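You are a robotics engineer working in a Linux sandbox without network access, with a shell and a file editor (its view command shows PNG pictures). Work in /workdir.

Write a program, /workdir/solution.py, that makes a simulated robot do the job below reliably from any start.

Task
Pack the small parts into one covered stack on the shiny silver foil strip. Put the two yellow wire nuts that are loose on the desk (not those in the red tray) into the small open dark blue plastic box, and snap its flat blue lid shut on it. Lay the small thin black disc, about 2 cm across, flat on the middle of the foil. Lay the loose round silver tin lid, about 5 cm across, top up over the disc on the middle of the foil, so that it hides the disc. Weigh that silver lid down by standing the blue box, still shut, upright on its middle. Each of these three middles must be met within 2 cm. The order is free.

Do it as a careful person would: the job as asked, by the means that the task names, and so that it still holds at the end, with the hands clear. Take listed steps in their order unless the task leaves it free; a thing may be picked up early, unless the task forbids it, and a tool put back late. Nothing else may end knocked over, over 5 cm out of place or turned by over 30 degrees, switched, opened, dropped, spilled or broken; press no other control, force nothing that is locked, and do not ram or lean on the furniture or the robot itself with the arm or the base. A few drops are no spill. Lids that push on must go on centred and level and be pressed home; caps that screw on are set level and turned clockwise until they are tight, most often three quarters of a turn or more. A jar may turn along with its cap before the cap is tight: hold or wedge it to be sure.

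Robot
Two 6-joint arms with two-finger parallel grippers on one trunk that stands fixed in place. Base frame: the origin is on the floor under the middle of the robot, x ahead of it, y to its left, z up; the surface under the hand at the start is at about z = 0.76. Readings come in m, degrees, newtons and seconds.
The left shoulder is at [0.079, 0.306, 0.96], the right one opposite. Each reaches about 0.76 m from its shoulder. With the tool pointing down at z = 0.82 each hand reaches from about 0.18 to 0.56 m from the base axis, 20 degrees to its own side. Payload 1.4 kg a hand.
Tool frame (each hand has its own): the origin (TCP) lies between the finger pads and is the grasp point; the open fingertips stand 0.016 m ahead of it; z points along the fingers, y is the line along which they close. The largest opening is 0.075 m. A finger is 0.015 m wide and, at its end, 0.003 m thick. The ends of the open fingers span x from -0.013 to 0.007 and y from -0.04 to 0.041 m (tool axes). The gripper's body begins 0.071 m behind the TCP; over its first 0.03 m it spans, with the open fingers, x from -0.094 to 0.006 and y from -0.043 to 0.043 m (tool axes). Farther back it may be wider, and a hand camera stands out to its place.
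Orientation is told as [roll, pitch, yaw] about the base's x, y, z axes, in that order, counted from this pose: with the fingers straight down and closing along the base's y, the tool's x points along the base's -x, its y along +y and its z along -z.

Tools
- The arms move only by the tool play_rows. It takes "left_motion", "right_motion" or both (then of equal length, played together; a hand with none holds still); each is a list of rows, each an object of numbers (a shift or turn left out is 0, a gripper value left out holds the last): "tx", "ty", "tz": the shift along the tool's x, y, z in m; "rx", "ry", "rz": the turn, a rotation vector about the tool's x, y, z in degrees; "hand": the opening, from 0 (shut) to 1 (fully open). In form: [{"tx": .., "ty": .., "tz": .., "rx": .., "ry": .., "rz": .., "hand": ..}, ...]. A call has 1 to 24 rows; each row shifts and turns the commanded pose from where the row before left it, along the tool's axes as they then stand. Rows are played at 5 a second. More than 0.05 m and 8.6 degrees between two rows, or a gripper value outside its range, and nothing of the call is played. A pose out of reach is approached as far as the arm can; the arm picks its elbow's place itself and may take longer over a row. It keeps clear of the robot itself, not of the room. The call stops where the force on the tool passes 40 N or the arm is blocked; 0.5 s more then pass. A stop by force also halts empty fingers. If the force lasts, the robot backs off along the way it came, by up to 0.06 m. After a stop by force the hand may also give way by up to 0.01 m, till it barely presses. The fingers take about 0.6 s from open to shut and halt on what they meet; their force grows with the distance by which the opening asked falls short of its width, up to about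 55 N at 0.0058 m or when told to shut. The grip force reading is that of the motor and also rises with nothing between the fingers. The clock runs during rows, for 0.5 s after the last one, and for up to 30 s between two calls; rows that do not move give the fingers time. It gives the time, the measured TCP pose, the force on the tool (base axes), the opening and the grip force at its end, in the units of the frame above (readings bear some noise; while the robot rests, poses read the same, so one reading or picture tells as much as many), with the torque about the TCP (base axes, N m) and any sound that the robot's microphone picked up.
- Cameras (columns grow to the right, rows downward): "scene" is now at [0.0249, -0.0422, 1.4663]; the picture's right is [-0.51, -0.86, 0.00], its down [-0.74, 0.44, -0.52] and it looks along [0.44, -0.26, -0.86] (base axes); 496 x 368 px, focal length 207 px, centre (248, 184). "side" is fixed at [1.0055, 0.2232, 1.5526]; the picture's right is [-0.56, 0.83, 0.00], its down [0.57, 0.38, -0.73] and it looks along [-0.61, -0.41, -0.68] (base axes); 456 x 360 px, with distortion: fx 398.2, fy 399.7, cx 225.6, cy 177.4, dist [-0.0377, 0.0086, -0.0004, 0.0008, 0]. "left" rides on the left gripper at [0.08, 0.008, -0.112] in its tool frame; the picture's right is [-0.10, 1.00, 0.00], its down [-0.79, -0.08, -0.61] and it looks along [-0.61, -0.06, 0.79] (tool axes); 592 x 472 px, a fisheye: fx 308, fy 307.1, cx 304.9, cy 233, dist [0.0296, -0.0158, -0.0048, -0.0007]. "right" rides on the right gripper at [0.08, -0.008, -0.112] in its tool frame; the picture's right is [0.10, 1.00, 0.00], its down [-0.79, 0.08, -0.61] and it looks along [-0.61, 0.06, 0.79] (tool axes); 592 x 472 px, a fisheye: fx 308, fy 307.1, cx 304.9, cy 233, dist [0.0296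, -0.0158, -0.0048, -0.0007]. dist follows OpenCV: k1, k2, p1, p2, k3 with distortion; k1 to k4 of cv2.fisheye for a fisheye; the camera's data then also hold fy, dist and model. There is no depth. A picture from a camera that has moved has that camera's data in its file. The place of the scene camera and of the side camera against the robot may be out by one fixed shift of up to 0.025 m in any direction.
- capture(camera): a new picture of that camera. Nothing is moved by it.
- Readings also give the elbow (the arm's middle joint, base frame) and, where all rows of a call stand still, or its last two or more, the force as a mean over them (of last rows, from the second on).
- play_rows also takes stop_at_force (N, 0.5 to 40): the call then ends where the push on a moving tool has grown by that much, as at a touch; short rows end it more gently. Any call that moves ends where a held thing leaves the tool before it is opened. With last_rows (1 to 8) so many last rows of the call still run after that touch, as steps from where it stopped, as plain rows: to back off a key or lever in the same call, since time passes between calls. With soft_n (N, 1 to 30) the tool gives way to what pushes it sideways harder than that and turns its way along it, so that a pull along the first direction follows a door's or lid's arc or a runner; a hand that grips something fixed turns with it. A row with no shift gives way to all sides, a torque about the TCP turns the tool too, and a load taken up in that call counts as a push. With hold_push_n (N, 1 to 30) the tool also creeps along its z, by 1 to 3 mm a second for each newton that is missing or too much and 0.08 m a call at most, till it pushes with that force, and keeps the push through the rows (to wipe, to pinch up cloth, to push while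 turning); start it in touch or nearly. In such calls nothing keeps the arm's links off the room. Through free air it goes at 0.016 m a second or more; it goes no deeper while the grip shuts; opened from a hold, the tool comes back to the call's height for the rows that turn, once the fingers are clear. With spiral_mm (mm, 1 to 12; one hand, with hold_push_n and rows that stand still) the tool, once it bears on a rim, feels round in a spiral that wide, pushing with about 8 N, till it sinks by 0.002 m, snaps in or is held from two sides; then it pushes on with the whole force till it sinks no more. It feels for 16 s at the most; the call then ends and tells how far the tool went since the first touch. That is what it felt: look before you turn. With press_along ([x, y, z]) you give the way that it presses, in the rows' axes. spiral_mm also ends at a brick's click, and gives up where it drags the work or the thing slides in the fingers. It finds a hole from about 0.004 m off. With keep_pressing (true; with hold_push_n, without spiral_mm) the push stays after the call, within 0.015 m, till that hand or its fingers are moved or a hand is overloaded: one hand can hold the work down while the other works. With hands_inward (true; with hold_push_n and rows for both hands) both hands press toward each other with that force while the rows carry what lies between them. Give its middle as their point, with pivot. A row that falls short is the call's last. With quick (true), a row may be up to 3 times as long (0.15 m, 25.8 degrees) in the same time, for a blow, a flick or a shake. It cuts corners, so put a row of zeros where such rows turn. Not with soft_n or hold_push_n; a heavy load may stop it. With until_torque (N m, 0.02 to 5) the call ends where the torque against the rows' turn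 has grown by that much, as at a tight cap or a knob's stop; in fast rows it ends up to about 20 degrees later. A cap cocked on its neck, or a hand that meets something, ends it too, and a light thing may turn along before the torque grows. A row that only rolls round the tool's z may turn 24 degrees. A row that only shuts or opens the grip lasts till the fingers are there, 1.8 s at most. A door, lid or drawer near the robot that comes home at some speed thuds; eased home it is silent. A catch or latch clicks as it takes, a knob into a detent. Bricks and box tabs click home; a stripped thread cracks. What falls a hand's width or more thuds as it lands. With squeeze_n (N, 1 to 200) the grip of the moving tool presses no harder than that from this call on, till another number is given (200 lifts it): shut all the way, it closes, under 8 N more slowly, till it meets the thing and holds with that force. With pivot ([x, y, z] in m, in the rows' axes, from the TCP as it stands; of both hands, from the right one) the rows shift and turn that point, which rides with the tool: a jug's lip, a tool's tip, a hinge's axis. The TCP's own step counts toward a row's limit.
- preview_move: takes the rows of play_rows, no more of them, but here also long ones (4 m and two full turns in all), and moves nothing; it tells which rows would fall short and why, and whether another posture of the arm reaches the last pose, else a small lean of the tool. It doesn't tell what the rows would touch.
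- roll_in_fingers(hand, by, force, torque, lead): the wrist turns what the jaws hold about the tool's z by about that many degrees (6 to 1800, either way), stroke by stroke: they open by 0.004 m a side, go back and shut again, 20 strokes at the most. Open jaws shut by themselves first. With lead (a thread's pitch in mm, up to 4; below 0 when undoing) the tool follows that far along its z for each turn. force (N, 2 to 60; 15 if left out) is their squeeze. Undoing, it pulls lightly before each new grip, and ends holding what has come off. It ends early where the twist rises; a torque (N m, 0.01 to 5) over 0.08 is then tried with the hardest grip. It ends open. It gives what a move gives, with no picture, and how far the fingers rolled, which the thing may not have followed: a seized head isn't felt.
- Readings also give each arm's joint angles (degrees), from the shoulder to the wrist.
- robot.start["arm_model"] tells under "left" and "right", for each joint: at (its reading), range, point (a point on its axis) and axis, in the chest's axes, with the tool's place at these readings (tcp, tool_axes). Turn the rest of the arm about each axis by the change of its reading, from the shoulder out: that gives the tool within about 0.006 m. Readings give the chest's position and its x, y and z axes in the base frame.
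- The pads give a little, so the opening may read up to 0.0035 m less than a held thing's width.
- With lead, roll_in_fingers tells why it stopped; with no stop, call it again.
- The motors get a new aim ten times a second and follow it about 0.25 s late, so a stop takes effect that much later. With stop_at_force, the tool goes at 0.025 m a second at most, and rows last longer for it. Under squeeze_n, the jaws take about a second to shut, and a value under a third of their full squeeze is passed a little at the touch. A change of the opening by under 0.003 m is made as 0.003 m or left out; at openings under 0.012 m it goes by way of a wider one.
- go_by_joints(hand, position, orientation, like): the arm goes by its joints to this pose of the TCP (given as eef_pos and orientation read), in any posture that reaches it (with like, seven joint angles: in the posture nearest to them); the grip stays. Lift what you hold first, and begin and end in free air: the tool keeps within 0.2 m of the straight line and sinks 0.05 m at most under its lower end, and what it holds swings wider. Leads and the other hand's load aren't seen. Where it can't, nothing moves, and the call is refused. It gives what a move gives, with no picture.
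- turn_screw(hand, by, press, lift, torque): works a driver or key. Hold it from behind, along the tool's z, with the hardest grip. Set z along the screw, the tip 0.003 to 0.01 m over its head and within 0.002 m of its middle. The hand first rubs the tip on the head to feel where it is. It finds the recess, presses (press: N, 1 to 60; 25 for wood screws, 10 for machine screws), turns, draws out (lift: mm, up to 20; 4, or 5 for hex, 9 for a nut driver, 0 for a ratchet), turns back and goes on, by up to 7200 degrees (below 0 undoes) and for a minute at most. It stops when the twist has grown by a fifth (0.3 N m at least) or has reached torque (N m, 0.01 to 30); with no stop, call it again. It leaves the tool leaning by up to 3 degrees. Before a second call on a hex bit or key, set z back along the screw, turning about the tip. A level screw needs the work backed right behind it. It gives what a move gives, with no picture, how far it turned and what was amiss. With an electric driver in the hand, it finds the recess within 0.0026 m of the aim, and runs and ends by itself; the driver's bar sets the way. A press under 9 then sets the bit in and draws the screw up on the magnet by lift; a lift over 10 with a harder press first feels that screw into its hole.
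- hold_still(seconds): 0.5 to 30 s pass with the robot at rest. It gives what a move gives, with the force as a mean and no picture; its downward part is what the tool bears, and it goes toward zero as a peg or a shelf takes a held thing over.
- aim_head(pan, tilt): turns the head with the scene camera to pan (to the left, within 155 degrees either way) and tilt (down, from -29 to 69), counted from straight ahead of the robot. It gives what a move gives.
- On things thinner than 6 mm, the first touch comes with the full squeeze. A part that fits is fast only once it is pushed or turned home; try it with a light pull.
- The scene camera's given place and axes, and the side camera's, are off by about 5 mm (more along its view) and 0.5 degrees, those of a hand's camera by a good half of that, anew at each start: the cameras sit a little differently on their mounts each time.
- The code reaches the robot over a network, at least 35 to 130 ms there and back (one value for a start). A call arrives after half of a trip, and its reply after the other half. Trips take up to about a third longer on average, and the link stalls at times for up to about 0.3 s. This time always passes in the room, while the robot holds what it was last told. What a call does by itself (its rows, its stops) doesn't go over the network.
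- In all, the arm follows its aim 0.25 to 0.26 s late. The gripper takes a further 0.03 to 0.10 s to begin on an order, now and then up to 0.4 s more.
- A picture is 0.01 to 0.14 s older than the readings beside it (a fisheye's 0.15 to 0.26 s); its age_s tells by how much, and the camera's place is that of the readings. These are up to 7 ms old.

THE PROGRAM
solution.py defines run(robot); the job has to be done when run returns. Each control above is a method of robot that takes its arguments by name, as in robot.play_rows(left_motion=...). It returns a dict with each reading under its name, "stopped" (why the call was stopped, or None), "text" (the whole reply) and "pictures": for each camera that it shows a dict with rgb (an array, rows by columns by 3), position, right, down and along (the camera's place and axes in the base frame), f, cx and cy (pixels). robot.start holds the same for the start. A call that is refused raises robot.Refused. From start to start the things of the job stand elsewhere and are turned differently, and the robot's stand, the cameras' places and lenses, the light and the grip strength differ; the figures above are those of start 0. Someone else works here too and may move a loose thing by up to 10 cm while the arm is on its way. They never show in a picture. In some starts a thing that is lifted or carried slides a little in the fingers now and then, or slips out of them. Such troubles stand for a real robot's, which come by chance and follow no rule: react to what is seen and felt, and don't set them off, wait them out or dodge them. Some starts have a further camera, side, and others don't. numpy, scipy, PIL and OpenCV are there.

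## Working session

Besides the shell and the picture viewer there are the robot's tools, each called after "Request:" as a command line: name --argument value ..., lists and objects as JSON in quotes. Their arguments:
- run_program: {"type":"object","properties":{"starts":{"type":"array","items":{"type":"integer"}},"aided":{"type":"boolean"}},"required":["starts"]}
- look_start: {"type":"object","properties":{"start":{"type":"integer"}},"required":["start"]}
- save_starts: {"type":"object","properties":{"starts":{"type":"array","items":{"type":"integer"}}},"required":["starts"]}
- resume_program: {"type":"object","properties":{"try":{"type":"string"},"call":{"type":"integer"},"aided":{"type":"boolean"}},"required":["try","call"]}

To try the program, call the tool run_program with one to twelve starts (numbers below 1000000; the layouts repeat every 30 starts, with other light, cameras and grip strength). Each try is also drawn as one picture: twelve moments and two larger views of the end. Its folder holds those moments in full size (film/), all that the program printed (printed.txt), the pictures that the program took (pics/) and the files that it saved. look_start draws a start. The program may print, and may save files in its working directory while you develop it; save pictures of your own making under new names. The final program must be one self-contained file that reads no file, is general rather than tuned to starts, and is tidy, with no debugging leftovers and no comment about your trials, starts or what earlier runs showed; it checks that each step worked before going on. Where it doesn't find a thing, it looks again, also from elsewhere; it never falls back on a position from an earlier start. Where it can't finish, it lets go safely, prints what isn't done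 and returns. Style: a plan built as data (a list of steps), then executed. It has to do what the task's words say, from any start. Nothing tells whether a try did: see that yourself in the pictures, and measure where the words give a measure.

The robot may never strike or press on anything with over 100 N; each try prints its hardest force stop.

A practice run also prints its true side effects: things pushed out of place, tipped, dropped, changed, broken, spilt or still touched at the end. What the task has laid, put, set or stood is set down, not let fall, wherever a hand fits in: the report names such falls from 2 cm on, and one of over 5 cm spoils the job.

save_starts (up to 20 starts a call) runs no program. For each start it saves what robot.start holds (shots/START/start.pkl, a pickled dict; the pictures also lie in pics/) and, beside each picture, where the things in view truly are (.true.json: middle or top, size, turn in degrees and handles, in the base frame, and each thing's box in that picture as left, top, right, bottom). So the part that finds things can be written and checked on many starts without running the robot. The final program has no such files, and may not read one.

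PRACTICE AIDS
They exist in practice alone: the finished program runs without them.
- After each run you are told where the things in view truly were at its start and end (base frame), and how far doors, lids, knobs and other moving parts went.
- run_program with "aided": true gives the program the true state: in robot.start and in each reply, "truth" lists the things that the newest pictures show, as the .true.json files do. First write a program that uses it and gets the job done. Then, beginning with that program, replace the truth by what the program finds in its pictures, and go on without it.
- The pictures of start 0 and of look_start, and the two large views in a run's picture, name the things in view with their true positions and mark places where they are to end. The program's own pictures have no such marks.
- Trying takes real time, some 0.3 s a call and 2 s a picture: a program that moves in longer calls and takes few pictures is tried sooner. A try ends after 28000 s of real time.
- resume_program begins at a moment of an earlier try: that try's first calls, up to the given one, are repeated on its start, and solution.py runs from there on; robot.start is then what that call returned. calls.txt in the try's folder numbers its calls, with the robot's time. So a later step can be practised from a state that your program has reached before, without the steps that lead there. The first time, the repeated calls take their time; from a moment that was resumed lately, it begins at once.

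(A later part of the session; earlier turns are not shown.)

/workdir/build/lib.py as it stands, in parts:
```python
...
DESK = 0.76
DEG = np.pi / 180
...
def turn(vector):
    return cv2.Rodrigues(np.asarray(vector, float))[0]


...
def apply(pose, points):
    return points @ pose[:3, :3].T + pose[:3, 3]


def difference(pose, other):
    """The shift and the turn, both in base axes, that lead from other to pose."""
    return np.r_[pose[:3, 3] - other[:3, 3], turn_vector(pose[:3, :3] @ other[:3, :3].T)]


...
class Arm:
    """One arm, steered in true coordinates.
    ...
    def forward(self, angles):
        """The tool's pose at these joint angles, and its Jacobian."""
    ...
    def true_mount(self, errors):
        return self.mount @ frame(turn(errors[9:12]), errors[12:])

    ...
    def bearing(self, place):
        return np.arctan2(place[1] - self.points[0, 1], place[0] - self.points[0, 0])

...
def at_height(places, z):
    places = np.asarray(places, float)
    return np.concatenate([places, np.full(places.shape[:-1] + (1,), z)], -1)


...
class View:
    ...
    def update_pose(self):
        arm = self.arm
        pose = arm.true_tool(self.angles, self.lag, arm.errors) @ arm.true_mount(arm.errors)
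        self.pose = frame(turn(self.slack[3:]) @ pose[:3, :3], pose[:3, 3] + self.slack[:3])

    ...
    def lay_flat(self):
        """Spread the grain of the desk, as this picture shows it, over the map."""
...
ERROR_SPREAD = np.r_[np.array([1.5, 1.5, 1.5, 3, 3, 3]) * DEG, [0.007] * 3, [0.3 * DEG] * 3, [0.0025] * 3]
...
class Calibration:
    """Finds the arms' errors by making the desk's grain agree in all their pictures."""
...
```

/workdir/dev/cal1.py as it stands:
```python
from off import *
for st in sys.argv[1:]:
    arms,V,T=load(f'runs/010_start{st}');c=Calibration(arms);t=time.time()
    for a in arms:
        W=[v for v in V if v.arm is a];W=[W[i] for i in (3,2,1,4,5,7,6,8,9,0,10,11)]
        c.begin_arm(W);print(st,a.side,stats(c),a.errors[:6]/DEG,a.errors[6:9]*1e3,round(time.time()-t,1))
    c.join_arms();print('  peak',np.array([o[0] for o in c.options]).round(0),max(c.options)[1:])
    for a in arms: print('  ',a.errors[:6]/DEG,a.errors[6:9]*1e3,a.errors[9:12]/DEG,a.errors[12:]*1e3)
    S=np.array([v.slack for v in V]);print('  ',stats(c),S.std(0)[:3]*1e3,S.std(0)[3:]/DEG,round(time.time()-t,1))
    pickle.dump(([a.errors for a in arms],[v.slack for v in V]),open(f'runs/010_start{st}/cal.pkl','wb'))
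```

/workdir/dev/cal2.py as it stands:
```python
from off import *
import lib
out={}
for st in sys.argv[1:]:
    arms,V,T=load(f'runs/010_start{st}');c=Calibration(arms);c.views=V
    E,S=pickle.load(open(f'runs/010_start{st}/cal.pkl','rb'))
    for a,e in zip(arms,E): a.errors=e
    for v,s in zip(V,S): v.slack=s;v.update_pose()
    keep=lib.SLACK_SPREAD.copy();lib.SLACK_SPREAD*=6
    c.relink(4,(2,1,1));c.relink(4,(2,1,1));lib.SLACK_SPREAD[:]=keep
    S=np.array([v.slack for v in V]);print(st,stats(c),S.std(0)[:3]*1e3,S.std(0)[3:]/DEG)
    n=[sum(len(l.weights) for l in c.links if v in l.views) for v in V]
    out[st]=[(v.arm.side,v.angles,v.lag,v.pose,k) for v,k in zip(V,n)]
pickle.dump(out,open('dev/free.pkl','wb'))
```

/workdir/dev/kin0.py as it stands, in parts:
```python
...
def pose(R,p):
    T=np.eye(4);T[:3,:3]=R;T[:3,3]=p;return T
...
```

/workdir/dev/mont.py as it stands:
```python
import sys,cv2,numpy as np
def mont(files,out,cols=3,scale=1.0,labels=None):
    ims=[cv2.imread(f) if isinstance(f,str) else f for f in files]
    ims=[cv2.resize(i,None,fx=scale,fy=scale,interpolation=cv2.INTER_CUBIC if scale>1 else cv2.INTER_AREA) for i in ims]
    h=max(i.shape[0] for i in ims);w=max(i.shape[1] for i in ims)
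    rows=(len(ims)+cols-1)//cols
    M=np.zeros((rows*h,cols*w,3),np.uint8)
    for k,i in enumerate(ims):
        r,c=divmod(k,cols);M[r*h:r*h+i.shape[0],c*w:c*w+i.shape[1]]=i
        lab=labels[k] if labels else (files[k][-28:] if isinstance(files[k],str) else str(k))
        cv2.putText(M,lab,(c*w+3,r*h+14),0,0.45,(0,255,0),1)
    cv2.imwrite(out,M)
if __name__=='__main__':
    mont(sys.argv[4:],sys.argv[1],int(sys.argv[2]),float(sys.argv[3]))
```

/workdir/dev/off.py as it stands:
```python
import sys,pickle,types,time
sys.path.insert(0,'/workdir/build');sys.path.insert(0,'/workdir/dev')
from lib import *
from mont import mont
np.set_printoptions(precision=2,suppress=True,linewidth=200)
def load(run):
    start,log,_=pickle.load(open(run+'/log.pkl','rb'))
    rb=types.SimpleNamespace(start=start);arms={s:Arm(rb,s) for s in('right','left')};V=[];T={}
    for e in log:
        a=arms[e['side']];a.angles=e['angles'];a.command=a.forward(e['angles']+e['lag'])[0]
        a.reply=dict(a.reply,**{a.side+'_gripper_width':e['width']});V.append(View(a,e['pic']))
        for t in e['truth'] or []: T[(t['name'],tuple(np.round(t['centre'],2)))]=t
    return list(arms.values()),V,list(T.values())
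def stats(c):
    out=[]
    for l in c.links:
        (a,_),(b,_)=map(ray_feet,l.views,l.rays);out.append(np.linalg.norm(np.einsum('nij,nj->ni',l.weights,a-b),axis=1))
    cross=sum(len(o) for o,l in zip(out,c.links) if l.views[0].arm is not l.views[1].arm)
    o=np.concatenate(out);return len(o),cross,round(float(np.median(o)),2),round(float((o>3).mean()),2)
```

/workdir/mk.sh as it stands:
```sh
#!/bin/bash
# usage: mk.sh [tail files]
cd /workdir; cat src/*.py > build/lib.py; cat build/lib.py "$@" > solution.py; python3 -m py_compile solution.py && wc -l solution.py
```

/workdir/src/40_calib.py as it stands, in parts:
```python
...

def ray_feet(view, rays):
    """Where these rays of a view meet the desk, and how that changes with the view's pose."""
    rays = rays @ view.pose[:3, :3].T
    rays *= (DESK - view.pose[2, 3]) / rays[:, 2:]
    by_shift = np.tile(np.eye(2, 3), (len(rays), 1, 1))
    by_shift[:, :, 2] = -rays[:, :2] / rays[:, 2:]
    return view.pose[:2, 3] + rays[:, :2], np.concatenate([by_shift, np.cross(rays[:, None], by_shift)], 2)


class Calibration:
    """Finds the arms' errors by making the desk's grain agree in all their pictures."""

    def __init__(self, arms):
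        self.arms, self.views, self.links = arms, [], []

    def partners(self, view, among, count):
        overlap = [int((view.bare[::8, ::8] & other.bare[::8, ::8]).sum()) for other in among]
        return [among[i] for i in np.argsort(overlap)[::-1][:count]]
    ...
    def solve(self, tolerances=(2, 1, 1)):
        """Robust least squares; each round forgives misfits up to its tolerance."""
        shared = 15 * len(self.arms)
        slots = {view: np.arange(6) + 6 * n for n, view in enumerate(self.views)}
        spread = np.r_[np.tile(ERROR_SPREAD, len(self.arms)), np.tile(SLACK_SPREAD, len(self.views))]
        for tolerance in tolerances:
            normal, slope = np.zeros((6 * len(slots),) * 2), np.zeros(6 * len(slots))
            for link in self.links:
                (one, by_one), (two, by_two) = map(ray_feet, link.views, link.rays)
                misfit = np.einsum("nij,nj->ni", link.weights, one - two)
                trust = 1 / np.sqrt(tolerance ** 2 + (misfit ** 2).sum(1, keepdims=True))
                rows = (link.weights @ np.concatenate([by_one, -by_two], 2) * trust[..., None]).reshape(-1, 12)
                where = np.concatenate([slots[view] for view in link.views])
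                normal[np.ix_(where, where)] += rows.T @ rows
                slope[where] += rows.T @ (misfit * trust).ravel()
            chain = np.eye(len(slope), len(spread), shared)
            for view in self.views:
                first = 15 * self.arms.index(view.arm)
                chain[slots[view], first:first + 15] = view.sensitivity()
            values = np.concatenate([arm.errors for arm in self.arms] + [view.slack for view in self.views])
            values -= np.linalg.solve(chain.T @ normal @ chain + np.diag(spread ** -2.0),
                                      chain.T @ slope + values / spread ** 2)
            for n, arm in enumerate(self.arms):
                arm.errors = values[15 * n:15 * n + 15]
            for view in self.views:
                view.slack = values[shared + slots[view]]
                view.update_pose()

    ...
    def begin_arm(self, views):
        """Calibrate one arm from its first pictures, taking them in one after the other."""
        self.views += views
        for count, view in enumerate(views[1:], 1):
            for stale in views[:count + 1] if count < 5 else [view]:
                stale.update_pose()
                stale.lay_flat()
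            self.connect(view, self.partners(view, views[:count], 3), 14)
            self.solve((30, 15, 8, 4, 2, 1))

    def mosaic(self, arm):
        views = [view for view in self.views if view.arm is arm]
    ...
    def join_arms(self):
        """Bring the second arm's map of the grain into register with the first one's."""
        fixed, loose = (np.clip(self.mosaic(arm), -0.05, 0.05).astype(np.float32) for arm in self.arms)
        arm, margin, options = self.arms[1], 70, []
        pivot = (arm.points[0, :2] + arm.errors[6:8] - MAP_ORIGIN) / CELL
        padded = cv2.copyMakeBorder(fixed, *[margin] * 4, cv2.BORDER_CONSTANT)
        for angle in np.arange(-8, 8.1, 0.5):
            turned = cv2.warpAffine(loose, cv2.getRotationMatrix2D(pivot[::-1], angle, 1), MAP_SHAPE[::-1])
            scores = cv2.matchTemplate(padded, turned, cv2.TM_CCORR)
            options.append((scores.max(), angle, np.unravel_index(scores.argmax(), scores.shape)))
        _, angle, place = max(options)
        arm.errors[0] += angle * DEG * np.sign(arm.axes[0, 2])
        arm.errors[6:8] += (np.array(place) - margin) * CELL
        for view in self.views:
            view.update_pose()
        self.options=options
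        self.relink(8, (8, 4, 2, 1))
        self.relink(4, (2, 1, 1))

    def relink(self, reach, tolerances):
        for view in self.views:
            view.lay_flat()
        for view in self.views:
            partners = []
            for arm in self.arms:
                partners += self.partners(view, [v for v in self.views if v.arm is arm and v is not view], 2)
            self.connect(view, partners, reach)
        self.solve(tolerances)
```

```bash
cd /workdir
python3 - <<'E'
import re
s=open('src/40_calib.py').read()
a=s.index('def ray_feet');b=s.index('class Calibration')
s=s[:a]+'''def ray_feet(view, rays):
    """Where these rays of a view meet the desk."""
    rays = rays @ view.pose[:3, :3].T
    return view.pose[:2, 3] + rays[:, :2] * (DESK - view.pose[2, 3]) / rays[:, 2:]


def foot_slopes(view, feet):
    """How the feet of a view's rays move with a shift and a turn of its camera."""
    rays = at_height(feet, DESK) - view.pose[:3, 3]
    by_shift = np.tile(np.eye(2, 3), (len(rays), 1, 1))
    by_shift[:, :, 2] = -rays[:, :2] / rays[:, 2:]
    return np.concatenate([by_shift, np.cross(rays[:, None], by_shift)], 2)


'''+s[b:]
s=s.replace('''                (one, by_one), (two, by_two) = map(ray_feet, link.views, link.rays)
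''','''                one, two = map(ray_feet, link.views, link.rays)
                by_one, by_two = (foot_slopes(view, (one + two) / 2) for view in link.views)
''')
s=s.replace('''            self.solve((30, 15, 8, 4, 2, 1))
''','''            self.solve((30, 15, 8, 4, 2, 1))
        self.relink(views, 6, (4, 2, 1))
''')
s=s.replace('''        self.relink(8, (8, 4, 2, 1))
        self.relink(4, (2, 1, 1))

    def relink(self, reach, tolerances):
        for view in self.views:
            view.lay_flat()
        for view in self.views:
            partners = []
            for arm in self.arms:
                partners += self.partners(view, [v for v in self.views if v.arm is arm and v is not view], 2)
''','''        self.relink(self.views, 8, (8, 4, 2, 1))
        self.relink(self.views, 4, (2, 1, 1))

    def relink(self, views, reach, tolerances):
        for view in views:
            view.lay_flat()
        for view in views:
            partners = []
            for arm in self.arms:
                partners += self.partners(view, [v for v in views if v.arm is arm and v is not view], 2)
''')
open('src/40_calib.py','w').write(s)
E
sed -i 's/(a,_),(b,_)=map/a,b=map/' dev/off.py; sed -i 's/c.relink(4,/c.relink(V,4,/g' dev/cal2.py
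sed -i "s/print('  peak',np.array(\[o\[0\] for o in c.options\]).round(0),max(c.options)\[1:\])/o=np.array([o[0] for o in c.options]);print('  peak',o.max()\/np.median(o))/" dev/cal1.py
./mk.sh; python3 dev/cal1.py 0 1 7 21 29 38;python3 dev/cal2.py 0 1 7 21 29 38; python3 dev/cal3.py | grep -E ' (b|s) '
```

```text
496 solution.py
0 right (1348, 0, 0.73, 0.05) [ 0.    0.24  0.3  -1.11  0.42  3.66] [ 0.   0.  -2.1] 2.3
0 left (3102, 0, 0.68, 0.04) [ 0.    0.65 -0.18 -2.54  0.76 -1.72] [ 0.   -0.    2.48] 5.0
  peak 11.549636
   [-0.47  0.1   0.14 -0.99  0.5   3.65] [ 1.92 -0.29 -1.81] [-0.49 -0.17 -0.15] [ 0.93  0.36 -1.14]
   [ 0.45  0.75 -0.46 -2.5   1.   -1.77] [-1.92  0.29  2.74] [-0.21 -0.09 -0.06] [ 0.77 -0.61 -3.24]
   (6559, 2944, 0.59, 0.02) [0.31 0.3  0.37] [0.24 0.16 0.05] 11.0
1 right (2154, 0, 0.43, 0.01) [-0.    0.18 -0.25  1.61  2.83 -1.37] [ 0.    0.   -3.68] 2.7
1 left (4777, 0, 0.48, 0.01) [ 0.   -0.32  0.44  5.38 -0.64  4.46] [-0.    0.   -7.03] 6.3
  peak 12.332155
   [ 1.61 -0.02 -0.12  1.61  2.86 -1.37] [-4.05 -2.91 -4.82] [-0.01 -0.16 -0.17] [ 0.39  0.22 -8.01]
   [-0.34 -0.35  0.31  5.46 -0.64  4.43] [ 4.05  2.91 -6.94] [0.18 0.31 0.09] [ 1.95 -0.2  -6.01]
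   (9157, 3777, 0.45, 0.01) [0.18 0.23 0.46] [0.23 0.13 0.08] 13.6
7 right (1473, 0, 0.71, 0.1) [-0.    0.84 -0.52 -2.93 -1.34 -5.64] [0.   0.   1.82] 3.0
7 left (2300, 0, 0.79, 0.11) [ 0.    0.92 -0.04  0.62 -0.73 -0.85] [-0.   -0.    5.47] 7.3
  peak 7.752156
   [ 0.51  0.56 -0.62 -2.74 -1.37 -5.53] [-3.72 -0.59 -0.09] [-0.25  0.42  0.26] [-0.49  3.25 -3.9 ]
   [-1.28  0.57 -0.2   0.72 -0.53 -0.62] [3.72 0.59 0.76] [-0.23  0.05  0.1 ] [-1.11  1.35 -5.68]
   (6086, 2408, 0.64, 0.04) [0.3 0.3 0.4] [0.27 0.18 0.06] 15.6
21 right (1094, 0, 0.43, 0.01) [ 0.    0.51 -0.29 -1.23  1.22  3.22] [ 0.   -0.   -2.24] 2.5
21 left (1711, 0, 0.53, 0.02) [ 0.    0.89 -0.84  1.36  0.73 -2.39] [ 0.    0.   -1.62] 5.5
  peak 12.221562
   [ 0.58  0.49 -0.26 -1.2   1.2   3.24] [-1.88 -0.   -1.59] [-0.3  -0.11 -0.07] [0.07 3.17 0.98]
   [-0.33  0.9  -0.9   1.26  0.79 -2.18] [ 1.88  0.   -2.24] [-0.71 -0.02  0.02] [ 0.43  4.81 -1.66]
   (5786, 2625, 0.51, 0.0) [0.26 0.35 0.35] [0.19 0.14 0.11] 12.0
29 right (1104, 0, 0.45, 0.02) [ 0.    0.58 -0.58  0.36 -1.27 -1.75] [ 0.    0.   -0.09] 2.3
29 left (2251, 0, 0.56, 0.04) [-0.    1.03  0.02  0.3  -2.47  1.63] [0.   0.   6.02] 5.2
  peak 10.477282
   [-0.46  0.5  -0.62  0.33 -1.32 -1.55] [-0.64 -3.87 -2.07] [-0.13  0.13  0.05] [-0.04  3.36 -3.47]
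   [-0.77  0.93 -0.41  0.63 -2.24  1.88] [0.64 3.87 1.53] [-0.22 -0.4  -0.36] [ 0.79  2.52 -6.12]
   (6588, 2819, 0.41, 0.02) [0.36 0.29 0.5 ] [0.28 0.19 0.07] 11.2
38 right (770, 0, 0.88, 0.08) [ 0.    0.1   0.38  1.17  4.02 -0.49] [-0.    0.   -6.76] 2.2
38 left (1980, 0, 0.91, 0.08) [-0.    1.36  0.5  -3.09 -1.98 -3.69] [0.   0.   7.27] 5.1
  peak 8.754103
   [-0.14  0.04  0.1   1.31  3.93 -0.19] [ 1.63  0.55 -5.32] [-0.21 -0.28 -0.15] [-2.29  2.05  0.84]
   [ 0.64  0.97  0.26 -3.08 -1.65 -3.44] [-1.63 -0.55  5.1 ] [-0.25  0.03  0.07] [ 0.76  1.46 -2.45]
   (5187, 2122, 0.83, 0.04) [0.35 0.25 0.42] [0.31 0.16 0.07] 10.9
0 (6551, 2947, 0.56, 0.02) [0.36 0.4  0.6 ] [0.26 0.2  0.06]
1 (9161, 3791, 0.46, 0.01) [0.73 0.47 0.61] [0.24 0.17 0.09]
7 (6056, 2405, 0.62, 0.04) [0.54 0.46 0.79] [0.32 0.25 0.07]
21 (5778, 2624, 0.5, 0.0) [0.53 0.46 0.56] [0.27 0.21 0.11]
29 (6589, 2812, 0.4, 0.02) [0.66 0.32 0.82] [0.3  0.23 0.08]
38 (5172, 2106, 0.81, 0.03) [0.56 0.54 0.76] [0.4  0.22 0.07]
0 r 10 b [0.3  0.23 0.44 0.18 0.14 0.06] sc 0.002 z -0.2 cam [ 0.99 -0.38  0.16] [-0.16 -0.02 -0.   -0.14  0.    0.01]
0 r 10 s [0.36 0.35 0.33 0.16 0.14 0.15] sc -0.005 z -3.1 cam [ 0.67  0.24 -0.06] [-0.34  0.41 -0.73 -1.88  0.02 -0.16]
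0 l 11 b [0.26 0.39 0.57 0.22 0.13 0.05] sc -0.0 z 3.1 cam [ 0.59 -0.93 -2.14] [-0.16 -0.03 -0.06 -0.07  0.08 -0.03]
0 l 11 s [0.42 0.45 0.51 0.21 0.15 0.13] sc -0.005 z -0.4 cam [ 0.8  -0.16 -2.26] [-0.4   0.61 -0.62 -0.71 -0.07 -0.14]
1 r 11 b [0.24 0.26 0.4  0.15 0.12 0.07] sc 0.003 z -2.9 cam [ 0.31 -1.46 -5.96] [-0.16 -0.01 -0.01 -0.15  0.03 -0.01]
1 r 11 s [0.51 0.42 0.34 0.12 0.11 0.12] sc -0.004 z -5.5 cam [ 0.13 -0.42 -5.96] [-0.5  -0.06 -1.14 -1.96 -1.37 -0.06]
1 l 11 b [0.23 0.19 0.42 0.22 0.09 0.06] sc -0.002 z -7.5 cam [ 1.82 -0.56 -4.88] [-0.19 -0.06 -0.07 -0.06  0.   -0.05]
1 l 11 s [0.58 0.47 0.48 0.17 0.11 0.12] sc -0.008 z -9.5 cam [ 2.13  0.07 -4.67] [-0.48 -0.52 -1.12 -1.63  0.45 -0.08]
7 r 10 b [0.3  0.25 0.43 0.3  0.18 0.06] sc 0.002 z 0.1 cam [-0.96  2.19 -2.18] [-0.17  0.02  0.01 -0.1  -0.01  0.04]
7 r 10 s [0.46 0.27 0.36 0.26 0.18 0.16] sc -0.006 z -2.8 cam [-0.98  3.32 -2.9 ] [-0.23  0.51 -0.99 -1.68  0.63 -0.15]
7 l 10 b [0.31 0.46 0.82 0.15 0.2  0.07] sc 0.001 z 2.7 cam [-1.25  0.79 -4.5 ] [-0.16 -0.05 -0.06 -0.09 -0.03 -0.03]
7 l 10 s [0.53 0.47 0.74 0.12 0.2  0.14] sc -0.005 z -0.9 cam [-0.88  1.6  -4.73] [-0.44  0.71 -0.72 -0.66 -0.65 -0.16]
21 r 10 b [0.23 0.41 0.22 0.2  0.13 0.1 ] sc -0.004 z -4.1 cam [0.02 2.88 2.5 ] [-0.15  0.04 -0.09 -0.1   0.07 -0.03]
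21 r 10 s [0.42 0.51 0.27 0.18 0.12 0.12] sc -0.009 z -5.9 cam [-0.31  3.84  2.44] [-0.41 -0.05 -1.   -1.15  0.48 -0.04]
21 l 10 b [0.33 0.38 0.65 0.21 0.12 0.11] sc 0.002 z 2.7 cam [0.37 2.68 0.92] [-0.18 -0.11 -0.1  -0.16  0.15 -0.06]
21 l 10 s [0.32 0.47 0.52 0.22 0.14 0.13] sc -0.004 z -2.7 cam [0.52 2.5  1.99] [-0.53  0.67 -0.46 -2.63  0.11 -0.21]
29 r 10 b [0.27 0.26 0.57 0.23 0.12 0.08] sc 0.003 z -1.3 cam [-0.25  2.09 -1.96] [-0.16  0.04  0.05 -0.14  0.01  0.  ]
29 r 10 s [0.46 0.35 0.46 0.21 0.15 0.16] sc -0.004 z -3.9 cam [-0.36  2.82 -2.32] [-0.31  0.5  -0.81 -1.96 -0.03 -0.19]
29 l 11 b [0.29 0.43 0.78 0.21 0.15 0.09] sc 0.001 z 3.1 cam [ 0.53  1.55 -4.31] [-0.2  -0.03 -0.13 -0.17  0.05 -0.  ]
29 l 11 s [0.48 0.43 0.6  0.18 0.17 0.13] sc -0.004 z -1.7 cam [ 0.87  2.21 -4.27] [-0.2   1.14 -0.83 -1.77 -0.35 -0.08]
38 r 10 b [0.3  0.34 0.47 0.36 0.13 0.06] sc -0.002 z -5.0 cam [-1.9   1.91  1.78] [-0.16 -0.03 -0.03 -0.04  0.11 -0.  ]
38 r 10 s [0.45 0.5  0.48 0.35 0.15 0.14] sc -0.007 z -7.3 cam [-2.11  1.47  2.25] [-0.21  0.17 -0.58 -1.5   1.01 -0.21]
38 l 10 b [0.62 0.52 0.84 0.33 0.25 0.1 ] sc 0.004 z 6.2 cam [ 0.84  1.17 -0.97] [-0.19 -0.05 -0.05 -0.07 -0.07 -0.07]
38 l 10 s [0.67 0.65 0.8  0.28 0.26 0.14] sc -0.002 z 1.9 cam [ 1.13  1.09 -0.55] [-0.2   1.5  -0.34 -1.62  2.98 -0.27]
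```

```bash
cd /workdir
cat > dev/cal4.py <<'E'
from off import *
out=pickle.load(open('dev/free.pkl','rb'))
R={};Q={};LG={}
for st,L in out.items():
    start,log,_=pickle.load(open(f'runs/010_start{st}/log.pkl','rb'))
    for side in('right','left'):
        a=Arm(types.SimpleNamespace(start=start),side);W=[l for l in L if l[0]==side]
        idx=[i for i,w in enumerate(W) if w[4]>150 and i>0]
        def model(x,i):
            _,q,lag,P,_=W[i];dq=x[:6].copy();dq[0]-=0.16*DEG*np.clip(lag[0]/(0.2*DEG),-1,1)
            T,Jm=a.forward(q+dq);T=T@a.true_mount(x[:15]);T[:3,3]+=x[6:9]
            d=difference(P,T);b=a.bearing(a.forward(q)[0][:3,3]);Rz=turn([0,0,-b])
            return np.r_[Rz@d[:3]*1e3,Rz@d[3:]/DEG]
        pr=ERROR_SPREAD
        x=least_squares(lambda x:np.r_[np.concatenate([model(x,i)/[.5,.5,.5,.15,.15,.15] for i in idx]),x/pr],np.zeros(15),x_scale=pr).x
        for i in idx: R.setdefault((side,i),[]).append(model(x,i));Q[side,i]=W[i][1]/DEG;LG.setdefault((side,i),[]).append(W[i][2]/DEG)
for k in sorted(R): print(k[0][0],k[1],len(R[k]),np.mean(R[k],0),np.std(R[k],0)[3:],Q[k].round(0)[1:],np.mean(LG[k],0)[1:])
E
python3 dev/cal4.py
```

```text
l 1 6 [-0.4   0.15  0.33 -0.12 -0.19  0.  ] [0.07 0.08 0.07] [  0. 108.  71.  89.  16.] [ 0.4  -0.1   0.11  0.16  0.51]
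l 2 6 [ 0.04  0.05  0.62 -0.05 -0.14  0.01] [0.04 0.06 0.06] [16. 90. 74. 90. 22.] [ 0.74 -0.88  0.53  0.29  0.39]
l 3 6 [-0.24  0.48 -0.13  0.01  0.08 -0.02] [0.06 0.16 0.04] [  9. 109.  61.  90.  36.] [-0.55  0.25 -0.29  0.25  0.36]
l 4 6 [-0.15  0.23 -0.77  0.18  0.13 -0.01] [0.06 0.11 0.06] [23. 85. 72. 90. 38.] [ 0.64 -0.73  0.44  0.22  0.23]
l 5 6 [ 0.04 -0.27 -0.28  0.28  0.35 -0.05] [0.1  0.06 0.08] [38. 64. 66. 92. 11.] [ 0.71 -0.51 -0.14 -0.18 -0.3 ]
l 6 6 [ 0.03  0.19 -0.87  0.28  0.26  0.11] [0.1  0.11 0.07] [ 32.  81.  67.  90. -38.] [-0.78  0.34 -0.21  0.32 -0.31]
l 7 6 [-0.16 -0.05  0.14 -0.07 -0.04 -0.04] [0.06 0.05 0.06] [ 15. 105.  60.  90.  77.] [-0.54  0.34 -0.21  0.    0.42]
l 8 6 [-0.04 -0.28  0.62  0.06  0.14 -0.02] [0.07 0.12 0.07] [24. 83. 59. 94. 16.] [ 0.44 -0.29 -0.42 -0.39 -0.37]
l 9 6 [ 0.47 -0.22 -0.13  0.14 -0.46  0.1 ] [0.05 0.11 0.1 ] [ 23. 101.  71.  86.  17.] [ 0.48  0.38  0.14 -0.33 -0.31]
l 10 3 [-0.11  0.09  0.05 -0.14 -0.19  0.11] [0.02 0.09 0.  ] [  3. 116.  60.  90. -72.] [-0.47  0.32 -0.14 -0.43 -0.45]
l 11 6 [-0.03 -0.43  0.43 -0.42 -0.18 -0.02] [0.16 0.2  0.05] [  4. 108.  68.  90.   5.] [-0.54 -0.16  0.04 -0.12  0.36]
r 1 6 [-0.22  0.1   0.2   0.1  -0.13 -0.03] [0.06 0.04 0.11] [ -0. 108.  72.  90.  17.] [-0.24  0.3  -0.33  0.2   0.01]
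r 2 6 [ 0.05  0.07  0.49  0.05 -0.14 -0.04] [0.03 0.03 0.07] [16. 90. 74. 90. 22.] [ 0.49 -0.51  0.42  0.24  0.34]
r 3 6 [-0.32 -0.13  0.   -0.06  0.08 -0.01] [0.04 0.02 0.04] [  9. 109.  61.  90.  36.] [-0.78  0.57 -0.45  0.27  0.42]
r 4 6 [ 0.09 -0.3  -0.45 -0.19  0.17 -0.07] [0.1  0.08 0.06] [22. 86. 72. 90. 38.] [ 0.64 -0.61  0.31  0.1   0.13]
r 5 6 [ 0.    0.31 -0.25 -0.25  0.35  0.09] [0.08 0.03 0.05] [37. 65. 66. 92. 11.] [ 0.54 -0.22 -0.32 -0.14 -0.29]
r 6 5 [-0.22 -0.26 -0.59 -0.33  0.18 -0.03] [0.11 0.08 0.02] [ 32.  81.  68.  90. -38.] [-0.96  0.66 -0.49  0.45 -0.34]
r 7 6 [-0.25  0.2   0.33 -0.    0.01  0.02] [0.02 0.08 0.02] [ 15. 105.  60.  90.  77.] [-0.67  0.39 -0.18 -0.01  0.49]
r 8 6 [ 0.06  0.01  0.62 -0.02  0.15  0.01] [0.03 0.06 0.06] [24. 83. 59. 94. 16.] [ 0.33 -0.21 -0.38 -0.21 -0.27]
r 9 6 [ 0.51  0.07 -0.28 -0.1  -0.44 -0.05] [0.05 0.05 0.05] [ 23. 101.  71.  86.  17.] [ 0.56  0.21  0.25 -0.45 -0.29]
r 10 2 [ 0.12 -0.02 -0.02  0.05 -0.1   0.  ] [0.02 0.04 0.  ] [  3. 116.  60.  90. -71.] [-0.73  0.6  -0.26 -0.26 -0.26]
r 11 6 [ 0.01  0.07 -0.17  0.51 -0.2   0.  ] [0.19 0.13 0.08] [  4. 108.  68.  90.   5.] [-0.45 -0.2   0.13 -0.07  0.41]
```

```bash
cd /workdir
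cat > dev/cal5.py <<'E'
from off import *
for st in sys.argv[1:]:
  for fs,k1 in [(1,0),(0.99,0),(1.01,0),(1,0.01),(1,-0.01)]:
    arms,V,T=load(f'runs/010_start{st}');c=Calibration(arms);c.views=V
    E,S=pickle.load(open(f'runs/010_start{st}/cal.pkl','rb'))
    for a,e in zip(arms,E): a.errors=e
    for v,s in zip(V,S): v.slack=s;v.update_pose();v.focal=v.focal*fs;v.lens[3]+=k1
    c.relink(V,5,(4,2,1,1));c.relink(V,4,(2,1,1))
    S=np.array([v.slack for v in V]);print(st,fs,k1,stats(c),S.std(0)[:3]*1e3,S.std(0)[3:]/DEG,[(a.errors[[8,14]]*1e3) for a in arms])
E
python3 dev/cal5.py 1 29
```

```text
1 1 0 (9171, 3786, 0.46, 0.01) [0.17 0.23 0.46] [0.23 0.13 0.08] [array([-4.78, -7.95]), array([-6.89, -5.97])]
1 0.99 0 (9249, 3782, 0.59, 0.01) [0.28 0.44 0.44] [0.23 0.16 0.12] [array([-2.86, -6.83]), array([-5.52, -3.89])]
1 1.01 0 (8959, 3676, 0.56, 0.01) [0.25 0.46 0.8 ] [0.24 0.17 0.17] [array([-6.72, -9.39]), array([-8.8 , -8.65])]
1 1 0.01 (8765, 3598, 0.78, 0.03) [0.46 0.61 1.11] [0.26 0.2  0.28] [array([-9.25, -8.71]), array([-10.84,  -7.87])]
1 1 -0.01 (9480, 3874, 0.78, 0.03) [0.59 0.68 0.67] [0.22 0.2  0.22] [array([-0.45, -7.73]), array([-3.27, -4.95])]
29 1 0 (6590, 2816, 0.41, 0.02) [0.37 0.28 0.5 ] [0.28 0.19 0.07] [array([-2.03, -3.48]), array([ 1.59, -6.04])]
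29 0.99 0 (6687, 2850, 0.5, 0.02) [0.43 0.51 0.77] [0.23 0.23 0.15] [array([-3.63, -2.51]), array([ 4.01, -4.81])]
29 1.01 0 (6495, 2795, 0.51, 0.03) [0.41 0.41 0.41] [0.34 0.18 0.13] [array([-1.94, -4.57]), array([-1.14, -7.35])]
29 1 0.01 (6478, 2780, 0.85, 0.07) [0.54 0.54 0.48] [0.36 0.19 0.18] [array([ 0.6 , -3.82]), array([-1.63, -6.3 ])]
29 1 -0.01 (6612, 2810, 0.77, 0.06) [0.62 0.66 0.77] [0.23 0.25 0.2 ] [array([-8.39, -3.83]), array([ 4.78, -6.03])]
```

```bash
cd /workdir
cat > dev/cal6.py <<'E'
from off import *
out=pickle.load(open('dev/free.pkl','rb'))
DS=[]
for st,L in out.items():
    start,log,_=pickle.load(open(f'runs/010_start{st}/log.pkl','rb'))
    for side in('right','left'):
        a=Arm(types.SimpleNamespace(start=start),side);W=[l for l in L if l[0]==side][1:]
        DS.append((a,[w for w in W if w[4]>150],st))
SD=np.array([.4e-3]*3+[.08*DEG]*3)
def feats(a,q,lag,e):
    T,Jm=a.forward(q+e[:6]);C=T@a.true_mount(e);Jc=Jm.copy();Jc[:3]+=np.cross(Jm[3:].T,C[:3,3]-T[:3,3]).T
    A=np.zeros((6,15));A[:,:6]=Jc;A[:3,6:9]=np.eye(3);A[3:,9:12]=A[:3,12:]=C[:3,:3]
    com=apply(T,np.array([-0.04,0,-0.10]));tau=-(Jm[2]+np.cross(Jm[3:].T,com-T[:3,3])[:,2])
    F={}
    lever=C[:3,3]-a.points[0]
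    F['tilt']=np.array([np.r_[np.cross(w,lever),w] for w in ([a.sign,0,0],[0,1,0])]).T
    F['play']=Jc*np.clip(lag/(0.2*DEG),-1,1)
    F['grav']=Jc[:,1:5]*tau[1:5]
    F['gsgn']=Jc[:,4:5]*np.tanh(tau[4]/0.01)
    F['scale']=Jc*(q-[0.6,0.3,1.6,1.2,1.57,0.3])
    C[:3,3]+=e[6:9];return C,A,F
data=[]
for a,W,st in DS:
    e=pickle.load(open(f'runs/010_start{st}/cal.pkl','rb'))[0][a.side=='left']
    X=[feats(a,w[1],w[2],e) for w in W]
    data.append((np.concatenate([difference(w[3],x[0])/SD for w,x in zip(W,X)]),np.concatenate([x[1]/SD[:,None] for x in X]),{k:np.concatenate([x[2][k]/SD[:,None] for x in X]) for k in X[0][2]},e))
def fit(shared,own=()):
    rows=[];ys=[];keep=[]
    for y,A,F,e in data:
        B=np.concatenate([A]+[F[k] for k in own],1);sp=np.r_[ERROR_SPREAD,[0.02]*(B.shape[1]-15)]
        B=np.r_[B,np.diag(1/sp)];yy=np.r_[y,-np.r_[e,np.zeros(len(sp)-15)]/sp];S=np.concatenate([F[k] for k in shared],1);S=np.r_[S,np.zeros((len(sp),S.shape[1]))]
        Bi=np.linalg.pinv(B);P=np.eye(len(B))-B@Bi;rows.append(P@S);ys.append(P@yy);keep.append((len(y),Bi,S,yy))
    x=np.linalg.lstsq(np.concatenate(rows),np.concatenate(ys),rcond=None)[0]
    R=np.concatenate([(y-r@x)[:k[0]] for y,r,k in zip(ys,rows,keep)]).reshape(-1,6)*SD
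    O=np.array([k[1]@(k[3]-k[2]@x) for k in keep]);O[:,:15]+=[d[3] for d in data]
    print(shared,own,R.std(0)[:3]*1e3,R.std(0)[3:]/DEG,'\n    ',x/DEG,'| z',(O[:,8]*1e3).mean().round(1),(O[:,8]*1e3).std().round(1),'cam',O[:,12:15].mean(0)*1e3,O[:,12:15].std(0)*1e3,O[:,9:12].mean(0)/DEG)
    return O
for sh in (['play'],['play','tilt'],['play','grav'],['play','gsgn'],['play','scale'],['play','tilt','grav'],['play','tilt','gsgn'],['play','tilt','grav','gsgn'],['play','tilt','grav','gsgn','scale']): fit(sh)
O=fit(['play','grav','gsgn'],['tilt']);print(O[:,15:].T/DEG)
E
python3 dev/cal6.py
```

```text
['play'] () [0.35 0.39 0.65] [0.25 0.15 0.08] 
     [-0.17 -0.02 -0.08 -0.13  0.03 -0.02] | z -0.4 3.3 cam [ 0.15  1.13 -1.88] [1.   1.54 3.04] [-0.21 -0.01 -0.01]
['play', 'tilt'] () [0.34 0.38 0.53] [0.1  0.12 0.07] 
     [-0.17 -0.03 -0.07 -0.12 -0.06 -0.04  0.17 -0.8 ] | z -1.5 3.2 cam [ 0.15  1.05 -1.5 ] [1.09 1.55 3.14] [-0.15 -0.01 -0.01]
['play', 'grav'] () [0.31 0.34 0.5 ] [0.21 0.14 0.08] 
     [ -0.16  -0.06  -0.01  -0.02   0.04  -0.02   2.28  -1.18   7.15 -12.94] | z -0.9 3.2 cam [ 0.14  1.11 -1.63] [1.02 1.5  3.16] [-0.23 -0.01 -0.01]
['play', 'gsgn'] () [0.34 0.38 0.66] [0.24 0.16 0.08] 
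     [-0.17 -0.02 -0.08 -0.13  0.03 -0.02 -0.1 ] | z -0.4 3.3 cam [ 0.15  1.1  -1.79] [1.01 1.54 3.05] [-0.24 -0.01 -0.01]
['play', 'scale'] () [0.35 0.39 0.55] [0.21 0.15 0.08] 
     [-0.16 -0.08 -0.06 -0.1   0.04 -0.01  0.03  0.42 -0.34 -0.15  0.54 -0.03] | z -0.4 3.3 cam [ 0.14  1.08 -1.41] [1.03 1.56 3.17] [-0.18 -0.01 -0.01]
['play', 'tilt', 'grav'] () [0.31 0.35 0.43] [0.08 0.1  0.07] 
     [-0.17 -0.03  0.01 -0.02 -0.06 -0.04  0.04 -0.79  0.93  0.28  6.27 10.19] | z -0.9 3.2 cam [ 0.14  0.81 -1.4 ] [1.08 1.48 3.17] [-0.13 -0.01 -0.02]
['play', 'tilt', 'gsgn'] () [0.33 0.39 0.53] [0.1  0.11 0.07] 
     [-0.17 -0.03 -0.07 -0.12 -0.07 -0.04  0.17 -0.83  0.16] | z -1.5 3.2 cam [ 0.15  1.1  -1.65] [1.07 1.55 3.12] [-0.1  -0.01 -0.01]
['play', 'tilt', 'grav', 'gsgn'] () [0.31 0.35 0.43] [0.08 0.1  0.07] 
     [-0.17 -0.03  0.01 -0.02 -0.07 -0.04  0.04 -0.79  0.94  0.28  6.27  7.7   0.03] | z -0.9 3.2 cam [ 0.14  0.81 -1.4 ] [1.08 1.48 3.17] [-0.13 -0.01 -0.02]
['play', 'tilt', 'grav', 'gsgn', 'scale'] () [0.32 0.33 0.41] [0.08 0.09 0.07] 
     [ -0.17  -0.03  -0.    -0.03  -0.07  -0.04   0.04  -0.79   0.31   1.16   7.76 -23.24   0.16   0.01   0.33   0.22   0.4   -1.18  -0.01] | z -0.3 3.2 cam [ 0.15  0.71 -1.3 ] [1.05 1.5  3.13] [-0.19 -0.01 -0.02]
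['play', 'grav', 'gsgn'] ['tilt'] [0.3  0.33 0.36] [0.05 0.07 0.07] 
     [-0.17 -0.03  0.01 -0.02 -0.06 -0.04  0.93  0.27  6.28 30.53 -0.23] | z -0.9 2.9 cam [ 0.16  0.77 -1.34] [1.09 1.45 3.06] [-0.13 -0.02 -0.02]
[[ 0.07  0.01  0.02 -0.35  0.13  0.31 -0.14 -0.02  0.12  0.32 -0.31  0.31]
 [-0.61 -0.82 -0.51 -0.52 -0.94 -0.41 -0.72 -0.86 -0.81 -0.79 -1.24 -1.15]]
```

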